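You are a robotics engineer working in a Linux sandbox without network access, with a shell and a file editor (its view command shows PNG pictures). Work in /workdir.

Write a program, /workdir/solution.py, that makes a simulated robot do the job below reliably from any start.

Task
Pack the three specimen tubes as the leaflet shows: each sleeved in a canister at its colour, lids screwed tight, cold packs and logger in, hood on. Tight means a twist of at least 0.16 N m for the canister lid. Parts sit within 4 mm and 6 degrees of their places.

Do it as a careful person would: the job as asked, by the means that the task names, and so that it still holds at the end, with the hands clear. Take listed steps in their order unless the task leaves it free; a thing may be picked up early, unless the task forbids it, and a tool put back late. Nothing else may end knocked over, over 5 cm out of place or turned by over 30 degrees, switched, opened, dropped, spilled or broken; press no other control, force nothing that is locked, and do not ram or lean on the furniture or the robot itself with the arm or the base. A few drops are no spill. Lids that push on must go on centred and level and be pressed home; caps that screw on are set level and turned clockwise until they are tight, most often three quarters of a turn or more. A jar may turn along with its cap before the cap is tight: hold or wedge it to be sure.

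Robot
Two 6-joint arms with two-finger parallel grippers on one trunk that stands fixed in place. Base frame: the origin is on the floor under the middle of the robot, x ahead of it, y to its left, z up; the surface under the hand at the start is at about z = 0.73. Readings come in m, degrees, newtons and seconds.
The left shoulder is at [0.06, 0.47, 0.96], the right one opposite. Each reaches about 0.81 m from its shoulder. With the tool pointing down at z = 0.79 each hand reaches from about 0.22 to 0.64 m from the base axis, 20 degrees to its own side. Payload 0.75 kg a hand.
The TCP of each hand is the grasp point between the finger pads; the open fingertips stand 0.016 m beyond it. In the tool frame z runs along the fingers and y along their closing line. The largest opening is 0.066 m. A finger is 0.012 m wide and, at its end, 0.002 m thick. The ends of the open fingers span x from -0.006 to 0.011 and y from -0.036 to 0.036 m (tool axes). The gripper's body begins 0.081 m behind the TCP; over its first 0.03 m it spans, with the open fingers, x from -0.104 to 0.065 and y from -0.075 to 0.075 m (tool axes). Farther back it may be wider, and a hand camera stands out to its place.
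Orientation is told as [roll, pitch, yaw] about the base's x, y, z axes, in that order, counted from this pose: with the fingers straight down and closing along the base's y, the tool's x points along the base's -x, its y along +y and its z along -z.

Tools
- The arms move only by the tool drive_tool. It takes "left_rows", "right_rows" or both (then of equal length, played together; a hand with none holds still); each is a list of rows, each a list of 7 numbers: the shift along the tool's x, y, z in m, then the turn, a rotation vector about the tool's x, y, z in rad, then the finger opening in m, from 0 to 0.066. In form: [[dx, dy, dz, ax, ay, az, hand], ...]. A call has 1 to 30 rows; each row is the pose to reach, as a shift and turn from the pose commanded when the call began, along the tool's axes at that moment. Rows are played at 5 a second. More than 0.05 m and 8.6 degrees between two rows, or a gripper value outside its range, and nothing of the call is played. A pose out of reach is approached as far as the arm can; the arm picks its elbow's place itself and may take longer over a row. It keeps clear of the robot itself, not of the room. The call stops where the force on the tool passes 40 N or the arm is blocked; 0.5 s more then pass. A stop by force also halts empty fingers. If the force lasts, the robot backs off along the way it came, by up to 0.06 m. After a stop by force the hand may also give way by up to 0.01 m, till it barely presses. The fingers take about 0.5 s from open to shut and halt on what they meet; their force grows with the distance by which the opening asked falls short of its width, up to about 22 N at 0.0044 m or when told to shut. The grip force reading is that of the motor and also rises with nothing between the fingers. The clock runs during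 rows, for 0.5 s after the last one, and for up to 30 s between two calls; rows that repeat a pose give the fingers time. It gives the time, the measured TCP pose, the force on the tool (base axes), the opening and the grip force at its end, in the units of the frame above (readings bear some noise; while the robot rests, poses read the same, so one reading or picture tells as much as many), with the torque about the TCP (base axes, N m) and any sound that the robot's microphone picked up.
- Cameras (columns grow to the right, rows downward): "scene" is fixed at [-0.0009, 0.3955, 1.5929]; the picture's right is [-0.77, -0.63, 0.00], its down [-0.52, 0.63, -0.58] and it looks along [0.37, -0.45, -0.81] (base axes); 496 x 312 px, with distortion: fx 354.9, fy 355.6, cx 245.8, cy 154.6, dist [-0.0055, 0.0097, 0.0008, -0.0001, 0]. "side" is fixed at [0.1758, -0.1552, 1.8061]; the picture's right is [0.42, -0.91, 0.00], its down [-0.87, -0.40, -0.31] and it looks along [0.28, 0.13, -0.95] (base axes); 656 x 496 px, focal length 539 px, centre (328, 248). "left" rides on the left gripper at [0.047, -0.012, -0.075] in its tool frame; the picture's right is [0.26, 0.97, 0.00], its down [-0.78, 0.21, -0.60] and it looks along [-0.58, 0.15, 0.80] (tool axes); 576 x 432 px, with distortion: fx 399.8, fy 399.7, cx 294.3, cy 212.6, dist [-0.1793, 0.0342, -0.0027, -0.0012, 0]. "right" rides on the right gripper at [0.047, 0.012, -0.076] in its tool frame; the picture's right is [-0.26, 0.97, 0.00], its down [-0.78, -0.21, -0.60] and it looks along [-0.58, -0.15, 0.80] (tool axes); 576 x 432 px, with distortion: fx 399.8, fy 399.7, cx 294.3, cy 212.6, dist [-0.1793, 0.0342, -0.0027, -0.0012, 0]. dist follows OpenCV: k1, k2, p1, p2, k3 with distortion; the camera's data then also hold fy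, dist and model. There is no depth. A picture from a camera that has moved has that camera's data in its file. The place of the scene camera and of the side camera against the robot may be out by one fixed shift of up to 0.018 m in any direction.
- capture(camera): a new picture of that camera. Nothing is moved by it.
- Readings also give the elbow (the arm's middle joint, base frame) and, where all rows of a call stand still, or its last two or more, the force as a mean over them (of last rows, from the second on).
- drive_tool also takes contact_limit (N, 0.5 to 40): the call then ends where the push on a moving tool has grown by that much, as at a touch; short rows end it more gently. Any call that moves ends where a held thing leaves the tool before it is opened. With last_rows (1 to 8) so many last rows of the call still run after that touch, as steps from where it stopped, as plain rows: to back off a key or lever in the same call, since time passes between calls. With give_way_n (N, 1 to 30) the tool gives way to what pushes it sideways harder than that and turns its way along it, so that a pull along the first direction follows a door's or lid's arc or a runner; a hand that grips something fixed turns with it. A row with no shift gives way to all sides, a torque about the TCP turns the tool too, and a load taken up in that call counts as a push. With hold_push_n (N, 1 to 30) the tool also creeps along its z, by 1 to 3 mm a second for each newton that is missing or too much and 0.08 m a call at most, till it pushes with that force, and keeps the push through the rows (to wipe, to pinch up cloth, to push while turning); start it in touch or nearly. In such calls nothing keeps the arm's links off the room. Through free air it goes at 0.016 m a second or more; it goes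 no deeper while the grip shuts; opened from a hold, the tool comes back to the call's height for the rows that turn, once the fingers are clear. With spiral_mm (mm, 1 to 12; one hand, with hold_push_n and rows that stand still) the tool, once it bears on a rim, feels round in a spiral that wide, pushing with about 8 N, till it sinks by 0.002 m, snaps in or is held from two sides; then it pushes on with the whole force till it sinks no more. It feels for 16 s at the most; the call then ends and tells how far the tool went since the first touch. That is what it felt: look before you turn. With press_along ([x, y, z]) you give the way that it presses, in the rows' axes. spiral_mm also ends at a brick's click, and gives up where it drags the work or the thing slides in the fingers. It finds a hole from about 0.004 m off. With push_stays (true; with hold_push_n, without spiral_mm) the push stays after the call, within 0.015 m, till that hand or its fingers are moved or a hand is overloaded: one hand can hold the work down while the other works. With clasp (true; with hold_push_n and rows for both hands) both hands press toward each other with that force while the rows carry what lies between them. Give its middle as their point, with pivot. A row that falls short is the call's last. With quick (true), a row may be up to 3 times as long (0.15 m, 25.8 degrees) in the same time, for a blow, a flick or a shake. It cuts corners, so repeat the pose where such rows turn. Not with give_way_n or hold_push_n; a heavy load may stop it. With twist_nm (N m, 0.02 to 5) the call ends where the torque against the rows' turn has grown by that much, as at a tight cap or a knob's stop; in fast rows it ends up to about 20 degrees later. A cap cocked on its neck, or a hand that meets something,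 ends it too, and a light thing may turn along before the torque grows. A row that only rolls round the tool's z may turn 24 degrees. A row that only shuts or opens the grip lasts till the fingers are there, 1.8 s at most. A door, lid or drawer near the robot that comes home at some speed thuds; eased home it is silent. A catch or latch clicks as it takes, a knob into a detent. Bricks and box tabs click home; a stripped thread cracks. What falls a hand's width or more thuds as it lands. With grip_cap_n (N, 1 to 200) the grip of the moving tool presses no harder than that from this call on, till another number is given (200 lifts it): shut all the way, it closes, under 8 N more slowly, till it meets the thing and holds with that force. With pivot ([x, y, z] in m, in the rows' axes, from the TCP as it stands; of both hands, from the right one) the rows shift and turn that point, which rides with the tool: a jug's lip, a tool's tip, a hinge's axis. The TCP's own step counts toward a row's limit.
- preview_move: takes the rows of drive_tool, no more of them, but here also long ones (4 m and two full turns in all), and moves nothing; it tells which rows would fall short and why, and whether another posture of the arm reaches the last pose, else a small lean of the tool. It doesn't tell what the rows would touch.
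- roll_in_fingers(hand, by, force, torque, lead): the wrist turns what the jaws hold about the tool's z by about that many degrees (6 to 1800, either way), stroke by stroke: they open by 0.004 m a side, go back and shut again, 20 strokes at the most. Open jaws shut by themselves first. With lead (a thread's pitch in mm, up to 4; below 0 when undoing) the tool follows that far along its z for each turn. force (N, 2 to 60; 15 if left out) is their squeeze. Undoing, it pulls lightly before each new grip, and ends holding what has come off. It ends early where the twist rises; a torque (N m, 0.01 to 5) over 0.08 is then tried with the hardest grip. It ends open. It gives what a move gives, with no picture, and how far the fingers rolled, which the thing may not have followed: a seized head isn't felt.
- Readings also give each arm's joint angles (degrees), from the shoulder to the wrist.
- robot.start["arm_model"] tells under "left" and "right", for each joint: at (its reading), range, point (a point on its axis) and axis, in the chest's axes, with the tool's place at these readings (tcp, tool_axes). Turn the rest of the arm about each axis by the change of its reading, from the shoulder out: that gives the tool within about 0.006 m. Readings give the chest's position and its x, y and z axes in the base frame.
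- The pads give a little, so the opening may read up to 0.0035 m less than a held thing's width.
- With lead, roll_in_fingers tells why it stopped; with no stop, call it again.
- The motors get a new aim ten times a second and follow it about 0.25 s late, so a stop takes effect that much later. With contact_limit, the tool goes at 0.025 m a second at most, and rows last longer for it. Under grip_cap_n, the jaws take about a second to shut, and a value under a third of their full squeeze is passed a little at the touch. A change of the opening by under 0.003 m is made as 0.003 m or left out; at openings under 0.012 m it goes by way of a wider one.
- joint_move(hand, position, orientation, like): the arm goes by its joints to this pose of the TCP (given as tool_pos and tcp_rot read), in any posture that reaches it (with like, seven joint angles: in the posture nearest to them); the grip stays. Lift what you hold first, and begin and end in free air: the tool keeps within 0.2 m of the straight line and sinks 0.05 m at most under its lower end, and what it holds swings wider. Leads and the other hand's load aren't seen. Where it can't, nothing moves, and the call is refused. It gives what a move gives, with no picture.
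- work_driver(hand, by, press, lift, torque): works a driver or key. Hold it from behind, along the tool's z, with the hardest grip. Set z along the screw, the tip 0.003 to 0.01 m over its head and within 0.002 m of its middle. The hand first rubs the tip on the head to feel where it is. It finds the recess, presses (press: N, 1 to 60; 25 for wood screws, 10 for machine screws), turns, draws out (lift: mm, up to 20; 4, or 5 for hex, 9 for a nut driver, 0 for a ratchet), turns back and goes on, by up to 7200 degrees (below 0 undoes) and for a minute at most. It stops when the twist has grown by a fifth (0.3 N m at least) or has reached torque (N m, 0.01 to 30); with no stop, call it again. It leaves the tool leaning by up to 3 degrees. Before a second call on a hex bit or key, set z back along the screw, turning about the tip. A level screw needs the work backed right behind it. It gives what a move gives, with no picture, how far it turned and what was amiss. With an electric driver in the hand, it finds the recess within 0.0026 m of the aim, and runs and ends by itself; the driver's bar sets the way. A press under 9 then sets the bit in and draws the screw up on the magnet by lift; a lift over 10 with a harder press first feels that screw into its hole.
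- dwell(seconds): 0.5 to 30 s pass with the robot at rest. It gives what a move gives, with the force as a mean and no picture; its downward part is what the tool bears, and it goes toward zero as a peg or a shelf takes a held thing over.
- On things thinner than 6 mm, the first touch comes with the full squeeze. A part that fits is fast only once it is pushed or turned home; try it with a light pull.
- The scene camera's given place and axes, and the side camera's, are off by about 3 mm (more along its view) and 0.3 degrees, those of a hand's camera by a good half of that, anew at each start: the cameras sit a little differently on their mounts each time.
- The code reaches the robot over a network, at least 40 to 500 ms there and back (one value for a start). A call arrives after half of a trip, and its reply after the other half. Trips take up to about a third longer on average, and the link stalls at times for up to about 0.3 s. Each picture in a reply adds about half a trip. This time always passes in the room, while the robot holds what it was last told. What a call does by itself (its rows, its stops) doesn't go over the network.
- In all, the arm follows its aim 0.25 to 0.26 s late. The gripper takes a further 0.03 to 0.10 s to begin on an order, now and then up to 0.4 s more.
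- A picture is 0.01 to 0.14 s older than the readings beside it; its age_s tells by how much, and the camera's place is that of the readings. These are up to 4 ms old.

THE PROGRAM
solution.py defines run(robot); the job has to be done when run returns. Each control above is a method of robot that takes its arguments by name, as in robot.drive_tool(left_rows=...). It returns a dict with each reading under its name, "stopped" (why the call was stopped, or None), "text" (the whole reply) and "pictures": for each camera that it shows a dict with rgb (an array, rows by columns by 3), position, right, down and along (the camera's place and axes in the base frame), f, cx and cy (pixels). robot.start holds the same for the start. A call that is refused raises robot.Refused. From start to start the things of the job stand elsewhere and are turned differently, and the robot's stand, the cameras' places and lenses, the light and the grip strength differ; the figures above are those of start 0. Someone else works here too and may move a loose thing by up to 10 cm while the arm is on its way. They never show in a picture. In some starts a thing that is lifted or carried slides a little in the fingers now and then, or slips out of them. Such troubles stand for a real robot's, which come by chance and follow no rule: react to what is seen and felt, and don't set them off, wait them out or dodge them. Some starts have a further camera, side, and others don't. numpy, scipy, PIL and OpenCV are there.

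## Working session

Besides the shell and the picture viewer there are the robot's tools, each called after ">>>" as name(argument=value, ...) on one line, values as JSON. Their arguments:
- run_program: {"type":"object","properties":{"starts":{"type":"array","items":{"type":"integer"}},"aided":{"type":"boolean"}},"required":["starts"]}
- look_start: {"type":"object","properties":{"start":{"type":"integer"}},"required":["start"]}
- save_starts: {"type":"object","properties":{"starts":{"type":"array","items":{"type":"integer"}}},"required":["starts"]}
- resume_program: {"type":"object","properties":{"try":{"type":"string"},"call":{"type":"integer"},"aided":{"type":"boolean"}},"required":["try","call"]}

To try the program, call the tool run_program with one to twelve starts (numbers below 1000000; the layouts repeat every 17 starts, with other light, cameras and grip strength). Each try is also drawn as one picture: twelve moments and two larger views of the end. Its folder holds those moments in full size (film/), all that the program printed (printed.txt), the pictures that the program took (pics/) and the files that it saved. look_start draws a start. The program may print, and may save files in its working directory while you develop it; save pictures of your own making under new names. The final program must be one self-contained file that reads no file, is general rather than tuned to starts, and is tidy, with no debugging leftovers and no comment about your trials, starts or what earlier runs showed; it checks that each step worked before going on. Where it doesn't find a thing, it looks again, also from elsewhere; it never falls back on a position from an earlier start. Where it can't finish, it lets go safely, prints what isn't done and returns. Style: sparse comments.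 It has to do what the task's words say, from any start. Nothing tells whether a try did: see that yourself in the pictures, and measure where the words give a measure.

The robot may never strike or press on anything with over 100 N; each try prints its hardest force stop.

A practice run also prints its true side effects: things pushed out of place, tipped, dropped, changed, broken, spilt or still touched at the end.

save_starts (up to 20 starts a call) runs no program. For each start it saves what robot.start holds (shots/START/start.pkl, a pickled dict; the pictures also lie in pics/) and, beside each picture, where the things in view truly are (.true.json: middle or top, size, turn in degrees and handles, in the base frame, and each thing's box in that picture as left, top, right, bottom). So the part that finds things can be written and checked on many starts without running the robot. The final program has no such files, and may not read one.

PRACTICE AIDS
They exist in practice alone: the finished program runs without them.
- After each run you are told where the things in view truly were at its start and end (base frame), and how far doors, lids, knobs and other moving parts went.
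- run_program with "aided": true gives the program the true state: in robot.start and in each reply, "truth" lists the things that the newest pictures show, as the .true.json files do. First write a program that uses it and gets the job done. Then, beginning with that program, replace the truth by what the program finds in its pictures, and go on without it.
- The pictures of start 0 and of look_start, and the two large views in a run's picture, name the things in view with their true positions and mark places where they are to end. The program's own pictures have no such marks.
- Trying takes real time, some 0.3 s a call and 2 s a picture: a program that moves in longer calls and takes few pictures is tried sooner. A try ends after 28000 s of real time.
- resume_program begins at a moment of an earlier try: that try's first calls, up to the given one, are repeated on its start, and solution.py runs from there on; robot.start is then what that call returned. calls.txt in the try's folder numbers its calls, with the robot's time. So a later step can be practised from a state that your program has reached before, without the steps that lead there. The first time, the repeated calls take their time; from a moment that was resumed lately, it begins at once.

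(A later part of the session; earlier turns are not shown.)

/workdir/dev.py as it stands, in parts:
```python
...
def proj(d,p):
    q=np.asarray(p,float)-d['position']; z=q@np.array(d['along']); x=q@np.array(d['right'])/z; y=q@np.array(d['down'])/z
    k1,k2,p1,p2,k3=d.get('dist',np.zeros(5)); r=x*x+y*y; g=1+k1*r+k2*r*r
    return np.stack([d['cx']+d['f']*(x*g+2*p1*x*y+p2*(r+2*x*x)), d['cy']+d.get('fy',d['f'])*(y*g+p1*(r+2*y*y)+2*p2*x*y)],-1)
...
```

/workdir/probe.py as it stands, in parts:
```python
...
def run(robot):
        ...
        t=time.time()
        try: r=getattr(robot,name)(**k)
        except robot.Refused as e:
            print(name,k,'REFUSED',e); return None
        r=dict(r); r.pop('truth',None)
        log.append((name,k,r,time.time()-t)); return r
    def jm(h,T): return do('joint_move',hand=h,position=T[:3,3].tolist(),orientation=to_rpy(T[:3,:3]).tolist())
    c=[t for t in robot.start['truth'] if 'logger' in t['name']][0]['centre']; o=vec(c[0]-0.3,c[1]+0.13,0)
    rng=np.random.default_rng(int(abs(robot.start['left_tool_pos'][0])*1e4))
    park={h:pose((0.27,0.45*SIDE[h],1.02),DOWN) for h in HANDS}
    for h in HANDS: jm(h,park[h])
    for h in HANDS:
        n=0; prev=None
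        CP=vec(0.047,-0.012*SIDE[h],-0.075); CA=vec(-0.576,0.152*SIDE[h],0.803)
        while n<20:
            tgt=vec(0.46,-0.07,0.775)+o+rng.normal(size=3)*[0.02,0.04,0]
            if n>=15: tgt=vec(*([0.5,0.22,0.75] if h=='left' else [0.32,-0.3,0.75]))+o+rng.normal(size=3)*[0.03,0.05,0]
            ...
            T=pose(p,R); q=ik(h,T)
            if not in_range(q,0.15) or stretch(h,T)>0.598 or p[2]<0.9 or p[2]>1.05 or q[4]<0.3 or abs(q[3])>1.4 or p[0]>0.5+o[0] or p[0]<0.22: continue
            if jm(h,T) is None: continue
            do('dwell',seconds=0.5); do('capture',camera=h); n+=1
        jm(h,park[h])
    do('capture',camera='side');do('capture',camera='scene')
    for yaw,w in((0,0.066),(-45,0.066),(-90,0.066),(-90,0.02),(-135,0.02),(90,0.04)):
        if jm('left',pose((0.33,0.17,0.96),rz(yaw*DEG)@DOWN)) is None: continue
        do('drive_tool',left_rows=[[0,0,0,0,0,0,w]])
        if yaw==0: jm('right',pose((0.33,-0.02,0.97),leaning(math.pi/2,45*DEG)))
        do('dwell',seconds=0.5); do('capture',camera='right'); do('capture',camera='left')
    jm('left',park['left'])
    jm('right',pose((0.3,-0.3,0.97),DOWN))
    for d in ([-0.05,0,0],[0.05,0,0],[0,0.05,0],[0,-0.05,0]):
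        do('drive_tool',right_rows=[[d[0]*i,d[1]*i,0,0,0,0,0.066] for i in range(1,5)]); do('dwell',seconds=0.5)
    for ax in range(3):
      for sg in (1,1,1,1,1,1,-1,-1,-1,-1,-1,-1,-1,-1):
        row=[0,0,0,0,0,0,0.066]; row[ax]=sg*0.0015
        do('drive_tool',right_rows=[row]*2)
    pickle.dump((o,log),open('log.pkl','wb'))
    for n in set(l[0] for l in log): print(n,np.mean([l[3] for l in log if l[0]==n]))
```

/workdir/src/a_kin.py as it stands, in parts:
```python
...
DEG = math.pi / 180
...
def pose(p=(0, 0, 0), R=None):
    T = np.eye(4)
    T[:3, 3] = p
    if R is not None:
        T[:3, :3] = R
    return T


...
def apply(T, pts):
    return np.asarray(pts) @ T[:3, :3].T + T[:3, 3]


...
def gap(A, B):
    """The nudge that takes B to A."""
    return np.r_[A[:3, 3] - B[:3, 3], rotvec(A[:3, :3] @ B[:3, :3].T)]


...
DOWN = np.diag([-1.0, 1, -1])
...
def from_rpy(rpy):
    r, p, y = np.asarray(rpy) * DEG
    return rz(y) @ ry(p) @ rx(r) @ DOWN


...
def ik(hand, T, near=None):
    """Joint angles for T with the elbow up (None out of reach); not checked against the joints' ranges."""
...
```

View /workdir/v/a.png

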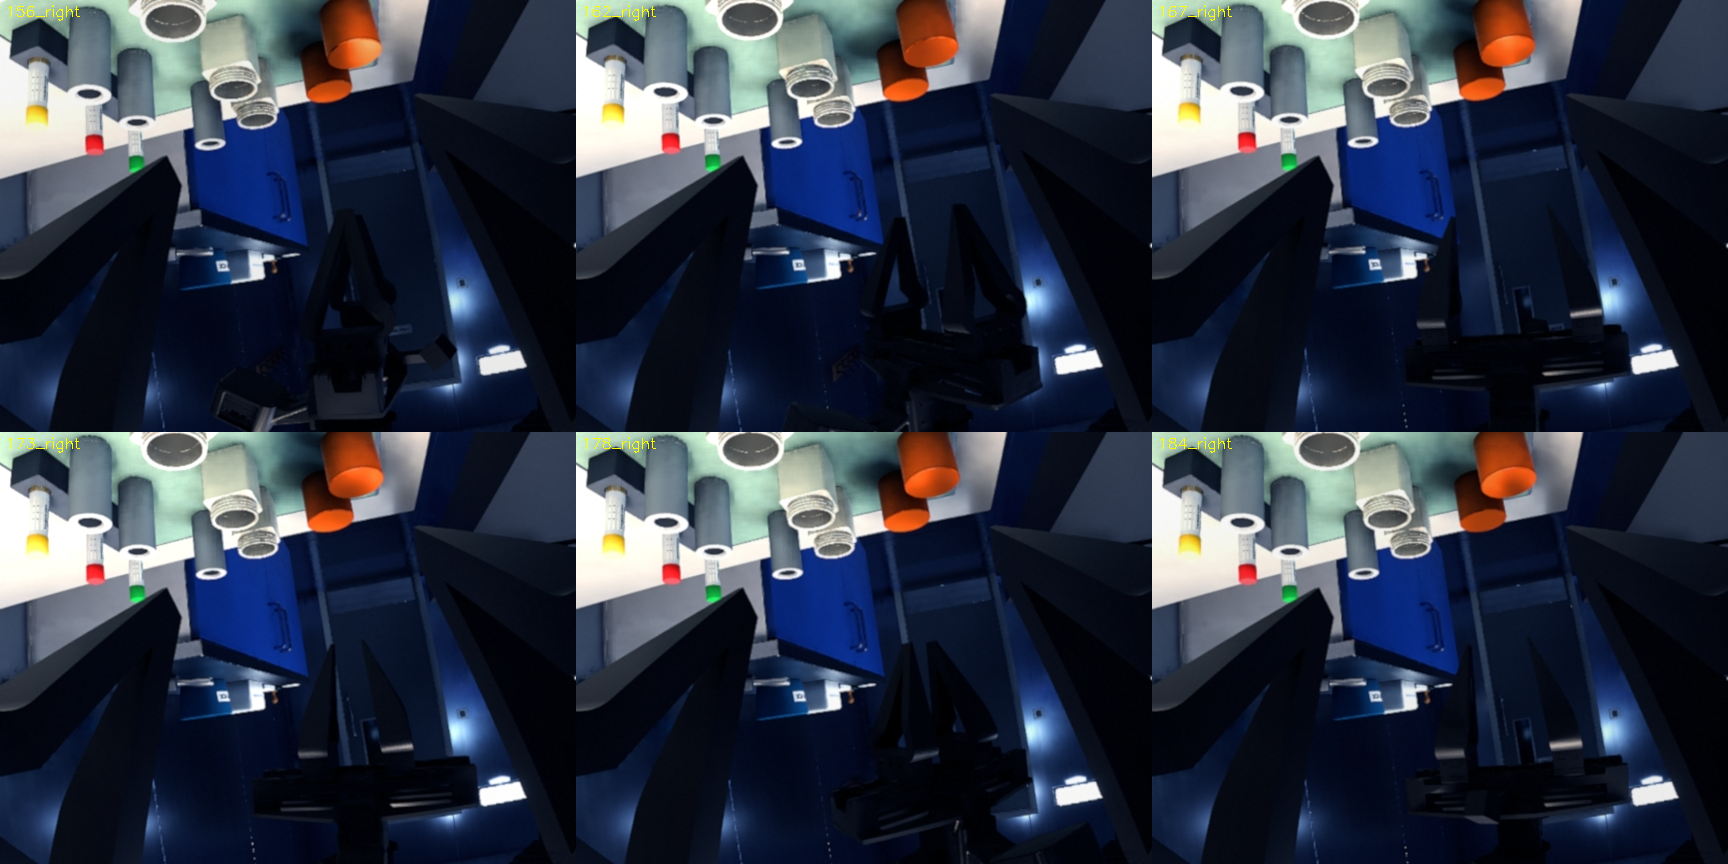

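View /workdir/v/b.png

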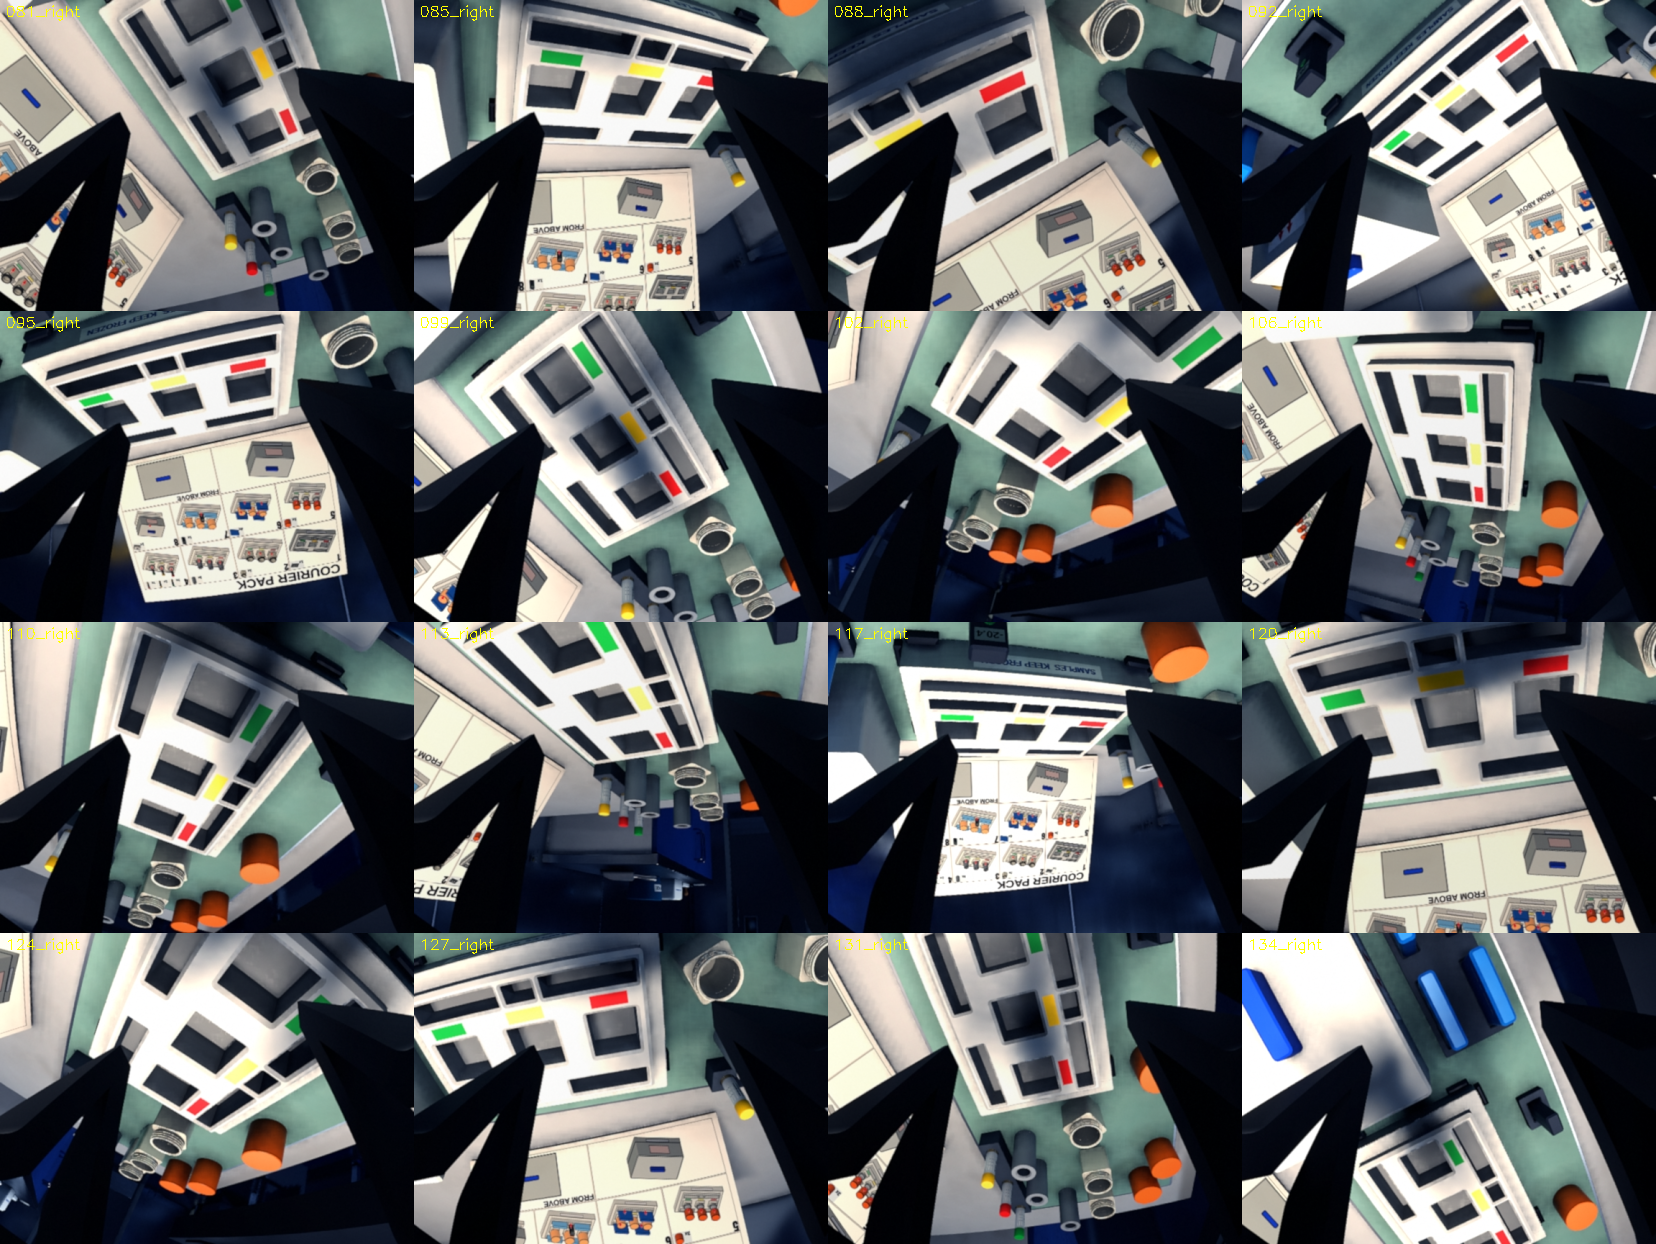

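```bash
cd /workdir; cat > t.py <<'E'
exec(open('src/a_kin.py').read())
from dev import *
o,L=pickle.load(open('runs/003_start16/log.pkl','rb'))
o,L=pickle.load(open('runs/003_start0/log.pkl','rb'))
ims=[];last=None
idx=[i for i,l in enumerate(L) if l[0]=='capture' and l[1]['camera']=='right'][-6:]
for i,ax in((idx[0],0),(idx[2],1),(idx[3],1)):
    r=L[i-1][2]; T=pose(r['left_tool_pos'],from_rpy(r['left_tcp_rot'])); d=dict(L[i][2]['pictures']['right'])
    d['rgb']=(255*np.clip(d['rgb']/60.,0,1)**0.6).astype('u1')
    res=0.0004; Z,U=np.meshgrid(np.arange(-0.17,0.04,res),np.arange(-0.12,0.1,res),indexing='ij')
    P=np.zeros(Z.shape+(3,)); P[...,2]=Z; P[...,ax]=U
    if ax==0: P[...,1]=-0.033
    uv=proj(d,apply(T,P)).astype('f4'); im=cv2.remap(d['rgb'][...,::-1].copy(),uv[...,0],uv[...,1],cv2.INTER_CUBIC)
    for z in np.arange(-0.16,0.04,0.02): v=int((z+0.17)/res); im[v,::4]=(0,255,255); cv2.putText(im,'%d'%round(z*1e3),(0,v),0,0.4,(0,255,255))
    for z in np.arange(-0.1,0.1,0.02): v=int((z+0.12)/res); im[::4,v]=(0,255,255); cv2.putText(im,'%d'%round(z*1e3),(v,520),0,0.4,(0,255,255))
    ims.append(im)
cv2.imwrite('v/a.png',np.hstack(ims))
k=[i for i,l in enumerate(L) if l[0]=='joint_move'][-1]
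Tc=pose((0.3,-0.3,0.97),DOWN)
for n,kw,r,dt in L[k:]:
    if n=='drive_tool': row=kw['right_rows'][-1]; Tc=Tc@pose(row[:3])
    T=pose(r['right_tool_pos'],from_rpy(r['right_tcp_rot']))
    print(n[:5],r['clock'],Tc[:3,3],(gap(T,Tc)*[1e3,1e3,1e3,57,57,57]).round(1),((ik('right',T)-ik('right',Tc))/DEG).round(2),r['right_wrist_force'])
E
python3 t.py
```

```text
joint 207.2 [ 0.3  -0.3   0.97] [ 0.5  0.9 -5.5 -0.4  0.9  0.2] [-0.04  1.15 -0.08  0.2  -0.1  -0.31] [4.0, 2.8, 1.0]
drive 208.9 [ 0.5  -0.3   0.97] [-4.  -0.5 -8.1 -0.4  1.  -0.1] [ 0.12  0.22  1.22 -0.01 -0.36  0.22] [-5.2, -1.7, -2.1]
dwell 210.2 [ 0.5  -0.3   0.97] [-2.7  0.1 -7.6 -0.3  0.9 -0.1] [ 0.11  0.41  0.82  0.05 -0.28  0.2 ] [-6.4, -2.5, -1.0]
drive 211.9 [ 0.3  -0.3   0.97] [ 1.   0.1 -5.7 -0.7  1.   0.2] [-0.1   1.32 -0.22  0.    0.12 -0.3 ] [3.1, 2.6, 0.9]
dwell 213.2 [ 0.3  -0.3   0.97] [-0.4 -0.4 -6.2 -0.8  1.1  0.2] [-0.    1.18  0.03 -0.02  0.15 -0.2 ] [4.9, 2.5, 0.4]
drive 214.8 [ 0.3  -0.1   0.97] [-2.4 -3.4 -7.2 -0.9  0.6  0.4] [ 0.02  0.22  1.08  0.01 -0.22 -0.39] [-3.0, -4.8, -0.7]
dwell 216.2 [ 0.3  -0.1   0.97] [-2.  -2.7 -6.7 -0.9  0.6  0.4] [ 0.02  0.35  0.79  0.01 -0.06 -0.38] [-2.5, -4.5, -2.4]
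drive 217.8 [ 0.3  -0.3   0.97] [-0.5  0.9 -5.3 -0.7  1.  -0.1] [ 0.19  1.15 -0.12  0.01  0.19  0.28] [4.2, 2.6, 0.8]
dwell 219.2 [ 0.3  -0.3   0.97] [-1.3  0.  -5.6 -0.7  1.   0.1] [0.14 0.95 0.15 0.01 0.12 0.03] [3.4, 2.3, 0.3]
drive 220.4 [ 0.2985 -0.3     0.97  ] [-0.1 -0.4 -5.1 -0.7  1.   0.1] [-0.06  1.06 -0.06  0.01  0.22 -0.17] [4.2, 3.4, 0.9]
drive 221.7 [ 0.297 -0.3    0.97 ] [-0.2 -1.3 -5.4 -0.7  1.   0.1] [-0.19  0.97  0.1   0.01  0.15 -0.3 ] [4.7, 2.0, 1.1]
drive 223.0 [ 0.2955 -0.3     0.97  ] [ 0.1 -0.5 -5.  -0.7  1.   0.2] [-0.1   1.08 -0.09  0.01  0.24 -0.31] [4.6, 2.9, 0.8]
drive 224.2 [ 0.294 -0.3    0.97 ] [-0.1 -1.2 -5.4 -0.7  1.   0.1] [-0.19  1.    0.08  0.02  0.15 -0.3 ] [3.9, 2.3, 0.0]
drive 225.5 [ 0.2925 -0.3     0.97  ] [ 0.  -1.  -6.  -0.8  1.1  0.2] [-0.16  1.17  0.03 -0.01  0.16 -0.36] [4.5, 2.7, 0.6]
drive 226.7 [ 0.291 -0.3    0.97 ] [ 0.8 -1.3 -5.2 -0.7  1.   0.1] [-0.32  1.11 -0.07  0.02  0.18 -0.43] [5.0, 2.1, -0.1]
drive 228.0 [ 0.2925 -0.3     0.97  ] [-0.9 -1.4 -5.3 -0.7  1.   0.2] [-0.13  0.85  0.21  0.02  0.16 -0.34] [3.5, 2.1, 0.6]
drive 229.2 [ 0.294 -0.3    0.97 ] [-2.4 -1.4 -5.2 -0.7  1.   0.1] [ 0.04  0.62  0.43  0.02  0.17 -0.07] [0.1, 0.3, -0.8]
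drive 230.4 [ 0.2955 -0.3     0.97  ] [-3.8 -1.4 -5.1 -0.7  0.9  0.1] [ 0.24  0.35  0.68 -0.04  0.11  0.15] [-0.3, -0.6, -0.6]
drive 231.7 [ 0.297 -0.3    0.97 ] [-4.5 -1.9 -5.  -0.7  0.9  0.1] [ 0.24  0.18  0.84 -0.04  0.13  0.15] [-3.2, -2.6, -1.3]
drive 233.0 [ 0.2985 -0.3     0.97  ] [-4.9 -2.1 -4.9 -0.7  0.9  0.1] [ 0.26  0.09  0.91 -0.05  0.14  0.17] [-3.5, -1.7, -1.7]
drive 234.3 [ 0.3  -0.3   0.97] [-4.7 -2.2 -4.7 -0.6  0.9  0.1] [0.16 0.06 0.9  0.03 0.13 0.05] [-3.1, -2.3, -1.0]
drive 235.5 [ 0.3015 -0.3     0.97  ] [-4.6 -2.3 -4.7 -0.6  0.9  0.1] [0.13 0.06 0.89 0.03 0.13 0.02] [-3.9, -2.4, -1.1]
drive 236.9 [ 0.303 -0.3    0.97 ] [-4.6 -2.  -4.2 -0.6  0.8  0.1] [ 0.22  0.01  0.85 -0.03  0.14  0.12] [-4.2, -2.2, -1.5]
drive 238.1 [ 0.303  -0.2985  0.97  ] [-3.9 -3.  -5.  -0.6  0.9  0.1] [-0.06  0.11  0.9   0.03  0.07 -0.17] [-2.2, -1.6, -1.0]
drive 239.4 [ 0.303 -0.297  0.97 ] [-3.2 -3.6 -4.6 -0.6  0.8  0.2] [-0.19  0.07  0.86 -0.03  0.07 -0.38] [-3.1, -2.9, -1.2]
drive 240.6 [ 0.303  -0.2955  0.97  ] [-3.9 -3.2 -5.3 -0.7  1.   0.2] [-0.07  0.2   0.87  0.01  0.15 -0.28] [-2.9, -2.8, -1.4]
drive 241.9 [ 0.303 -0.294  0.97 ] [-3.4 -3.8 -5.3 -0.7  0.9  0.1] [-0.18  0.16  0.91 -0.05  0.07 -0.27] [-2.8, -2.2, -1.6]
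drive 243.1 [ 0.303  -0.2925  0.97  ] [-3.9 -3.5 -5.2 -0.7  0.9  0.2] [-0.07  0.11  0.95 -0.04  0.09 -0.27] [-3.3, -2.8, -1.4]
drive 244.4 [ 0.303 -0.291  0.97 ] [-3.1 -4.2 -5.1 -0.7  0.9  0.2] [-0.27  0.14  0.89 -0.04  0.11 -0.46] [-3.1, -3.1, -0.5]
drive 245.6 [ 0.303  -0.2925  0.97  ] [-3.1 -2.3 -5.  -0.6  0.8  0.2] [ 0.01  0.25  0.75 -0.02 -0.   -0.19] [-2.1, -1.9, -0.1]
drive 246.9 [ 0.303 -0.294  0.97 ] [-2.9 -0.8 -4.9 -0.6  0.8  0.1] [ 0.21  0.44  0.53 -0.02  0.03  0.11] [-0.1, 0.3, -1.0]
drive 248.1 [ 0.303  -0.2955  0.97  ] [-2.3 -0.2 -4.8 -0.6  0.8  0.1] [ 0.24  0.58  0.36 -0.02  0.06  0.14] [0.9, -0.2, -0.3]
drive 249.3 [ 0.303 -0.297  0.97 ] [-1.7  0.4 -4.9 -0.6  0.8  0.1] [ 0.27  0.74  0.21 -0.02  0.05  0.17] [2.6, 0.4, -0.9]
drive 250.6 [ 0.303  -0.2985  0.97  ] [-1.1  0.7 -4.7 -0.6  0.8  0.1] [ 0.25  0.85  0.06 -0.03  0.09  0.16] [4.5, 3.2, 1.1]
drive 251.8 [ 0.303 -0.3    0.97 ] [-0.6  1.  -5.3 -0.6  0.9  0.1] [ 0.21  1.05 -0.03  0.03  0.06  0.09] [2.8, 3.4, 0.6]
drive 253.1 [ 0.303  -0.3015  0.97  ] [ 0.   1.4 -5.5 -0.7  0.9  0.1] [ 0.26  1.23 -0.18 -0.06  0.08  0.18] [3.1, 2.8, 1.1]
drive 254.4 [ 0.303 -0.303  0.97 ] [-0.5  0.9 -6.1 -0.7  1.   0.1] [ 0.2   1.2  -0.02 -0.01  0.04  0.1 ] [3.0, 2.3, 0.2]
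drive 255.6 [ 0.303  -0.303   0.9685] [-0.8  0.5 -5.3 -0.7  1.   0.1] [ 0.17  1.06 -0.03 -0.01  0.19  0.07] [3.7, 3.2, 0.6]
drive 256.8 [ 0.303 -0.303  0.967] [-0.6  0.1 -4.6 -0.7  0.9  0.1] [ 0.13  0.96 -0.06 -0.07  0.25  0.05] [3.8, 2.4, 1.2]
drive 258.2 [ 0.303  -0.303   0.9655] [-0.5  0.  -3.9 -0.6  0.8  0.1] [ 0.08  0.83 -0.07 -0.04  0.24 -0.01] [3.2, 1.0, 0.8]
drive 259.4 [ 0.303 -0.303  0.964] [-0.2  0.1 -3.2 -0.5  0.7  0.1] [ 0.05  0.75 -0.13 -0.02  0.24 -0.05] [2.2, 2.6, 1.5]
drive 260.7 [ 0.303  -0.303   0.9625] [-0.2  0.1 -2.5 -0.5  0.6  0.1] [ 0.09  0.65 -0.17 -0.08  0.3   0.01] [1.2, 1.3, 1.9]
drive 262.0 [ 0.303 -0.303  0.961] [-0.1  0.2 -2.1 -0.4  0.5  0.1] [ 0.07  0.56 -0.16 -0.05  0.24 -0.01] [0.9, 0.7, 1.7]
drive 263.3 [ 0.303  -0.303   0.9625] [-0.3  0.  -3.8 -0.4  0.5  0.1] [ 0.06  0.63  0.12 -0.05 -0.11 -0.02] [0.8, -0.2, -0.3]
drive 264.5 [ 0.303 -0.303  0.964] [-0.8 -0.7 -5.2 -0.5  0.7  0.1] [-0.01  0.72  0.31 -0.02 -0.17 -0.11] [-0.3, 0.4, -1.1]
drive 265.8 [ 0.303  -0.303   0.9655] [-2.1 -1.  -6.8 -0.7  1.   0.1] [ 0.08  0.83  0.53 -0.01 -0.13 -0.02] [0.7, 1.1, -1.6]
drive 267.0 [ 0.303 -0.303  0.967] [-2.6 -1.6 -8.2 -0.8  1.2  0.1] [ 0.02  0.92  0.71  0.02 -0.19 -0.1 ] [-0.3, 0.0, -2.3]
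drive 268.3 [ 0.303  -0.303   0.9685] [-3.  -1.9 -9.2 -0.9  1.3  0.1] [ 0.03  0.98  0.86 -0.01 -0.26 -0.08] [-0.2, 0.0, -2.7]
drive 269.6 [ 0.303 -0.303  0.97 ] [ -3.5  -2.3 -10.3  -1.1   1.5   0.1] [ 0.06  1.11  0.95 -0.06 -0.2  -0.04] [0.3, -0.4, -2.9]
drive 270.9 [ 0.303  -0.303   0.9715] [-3.7 -2.4 -9.7 -1.1  1.5  0.1] [ 0.06  1.02  0.92 -0.06 -0.08 -0.03] [-0.4, 0.3, -2.3]
drive 272.1 [ 0.303 -0.303  0.973] [-3.  -1.8 -9.7 -1.   1.4  0.1] [ 0.06  1.09  0.84 -0.03 -0.21 -0.04] [-0.3, -0.5, -3.3]
```

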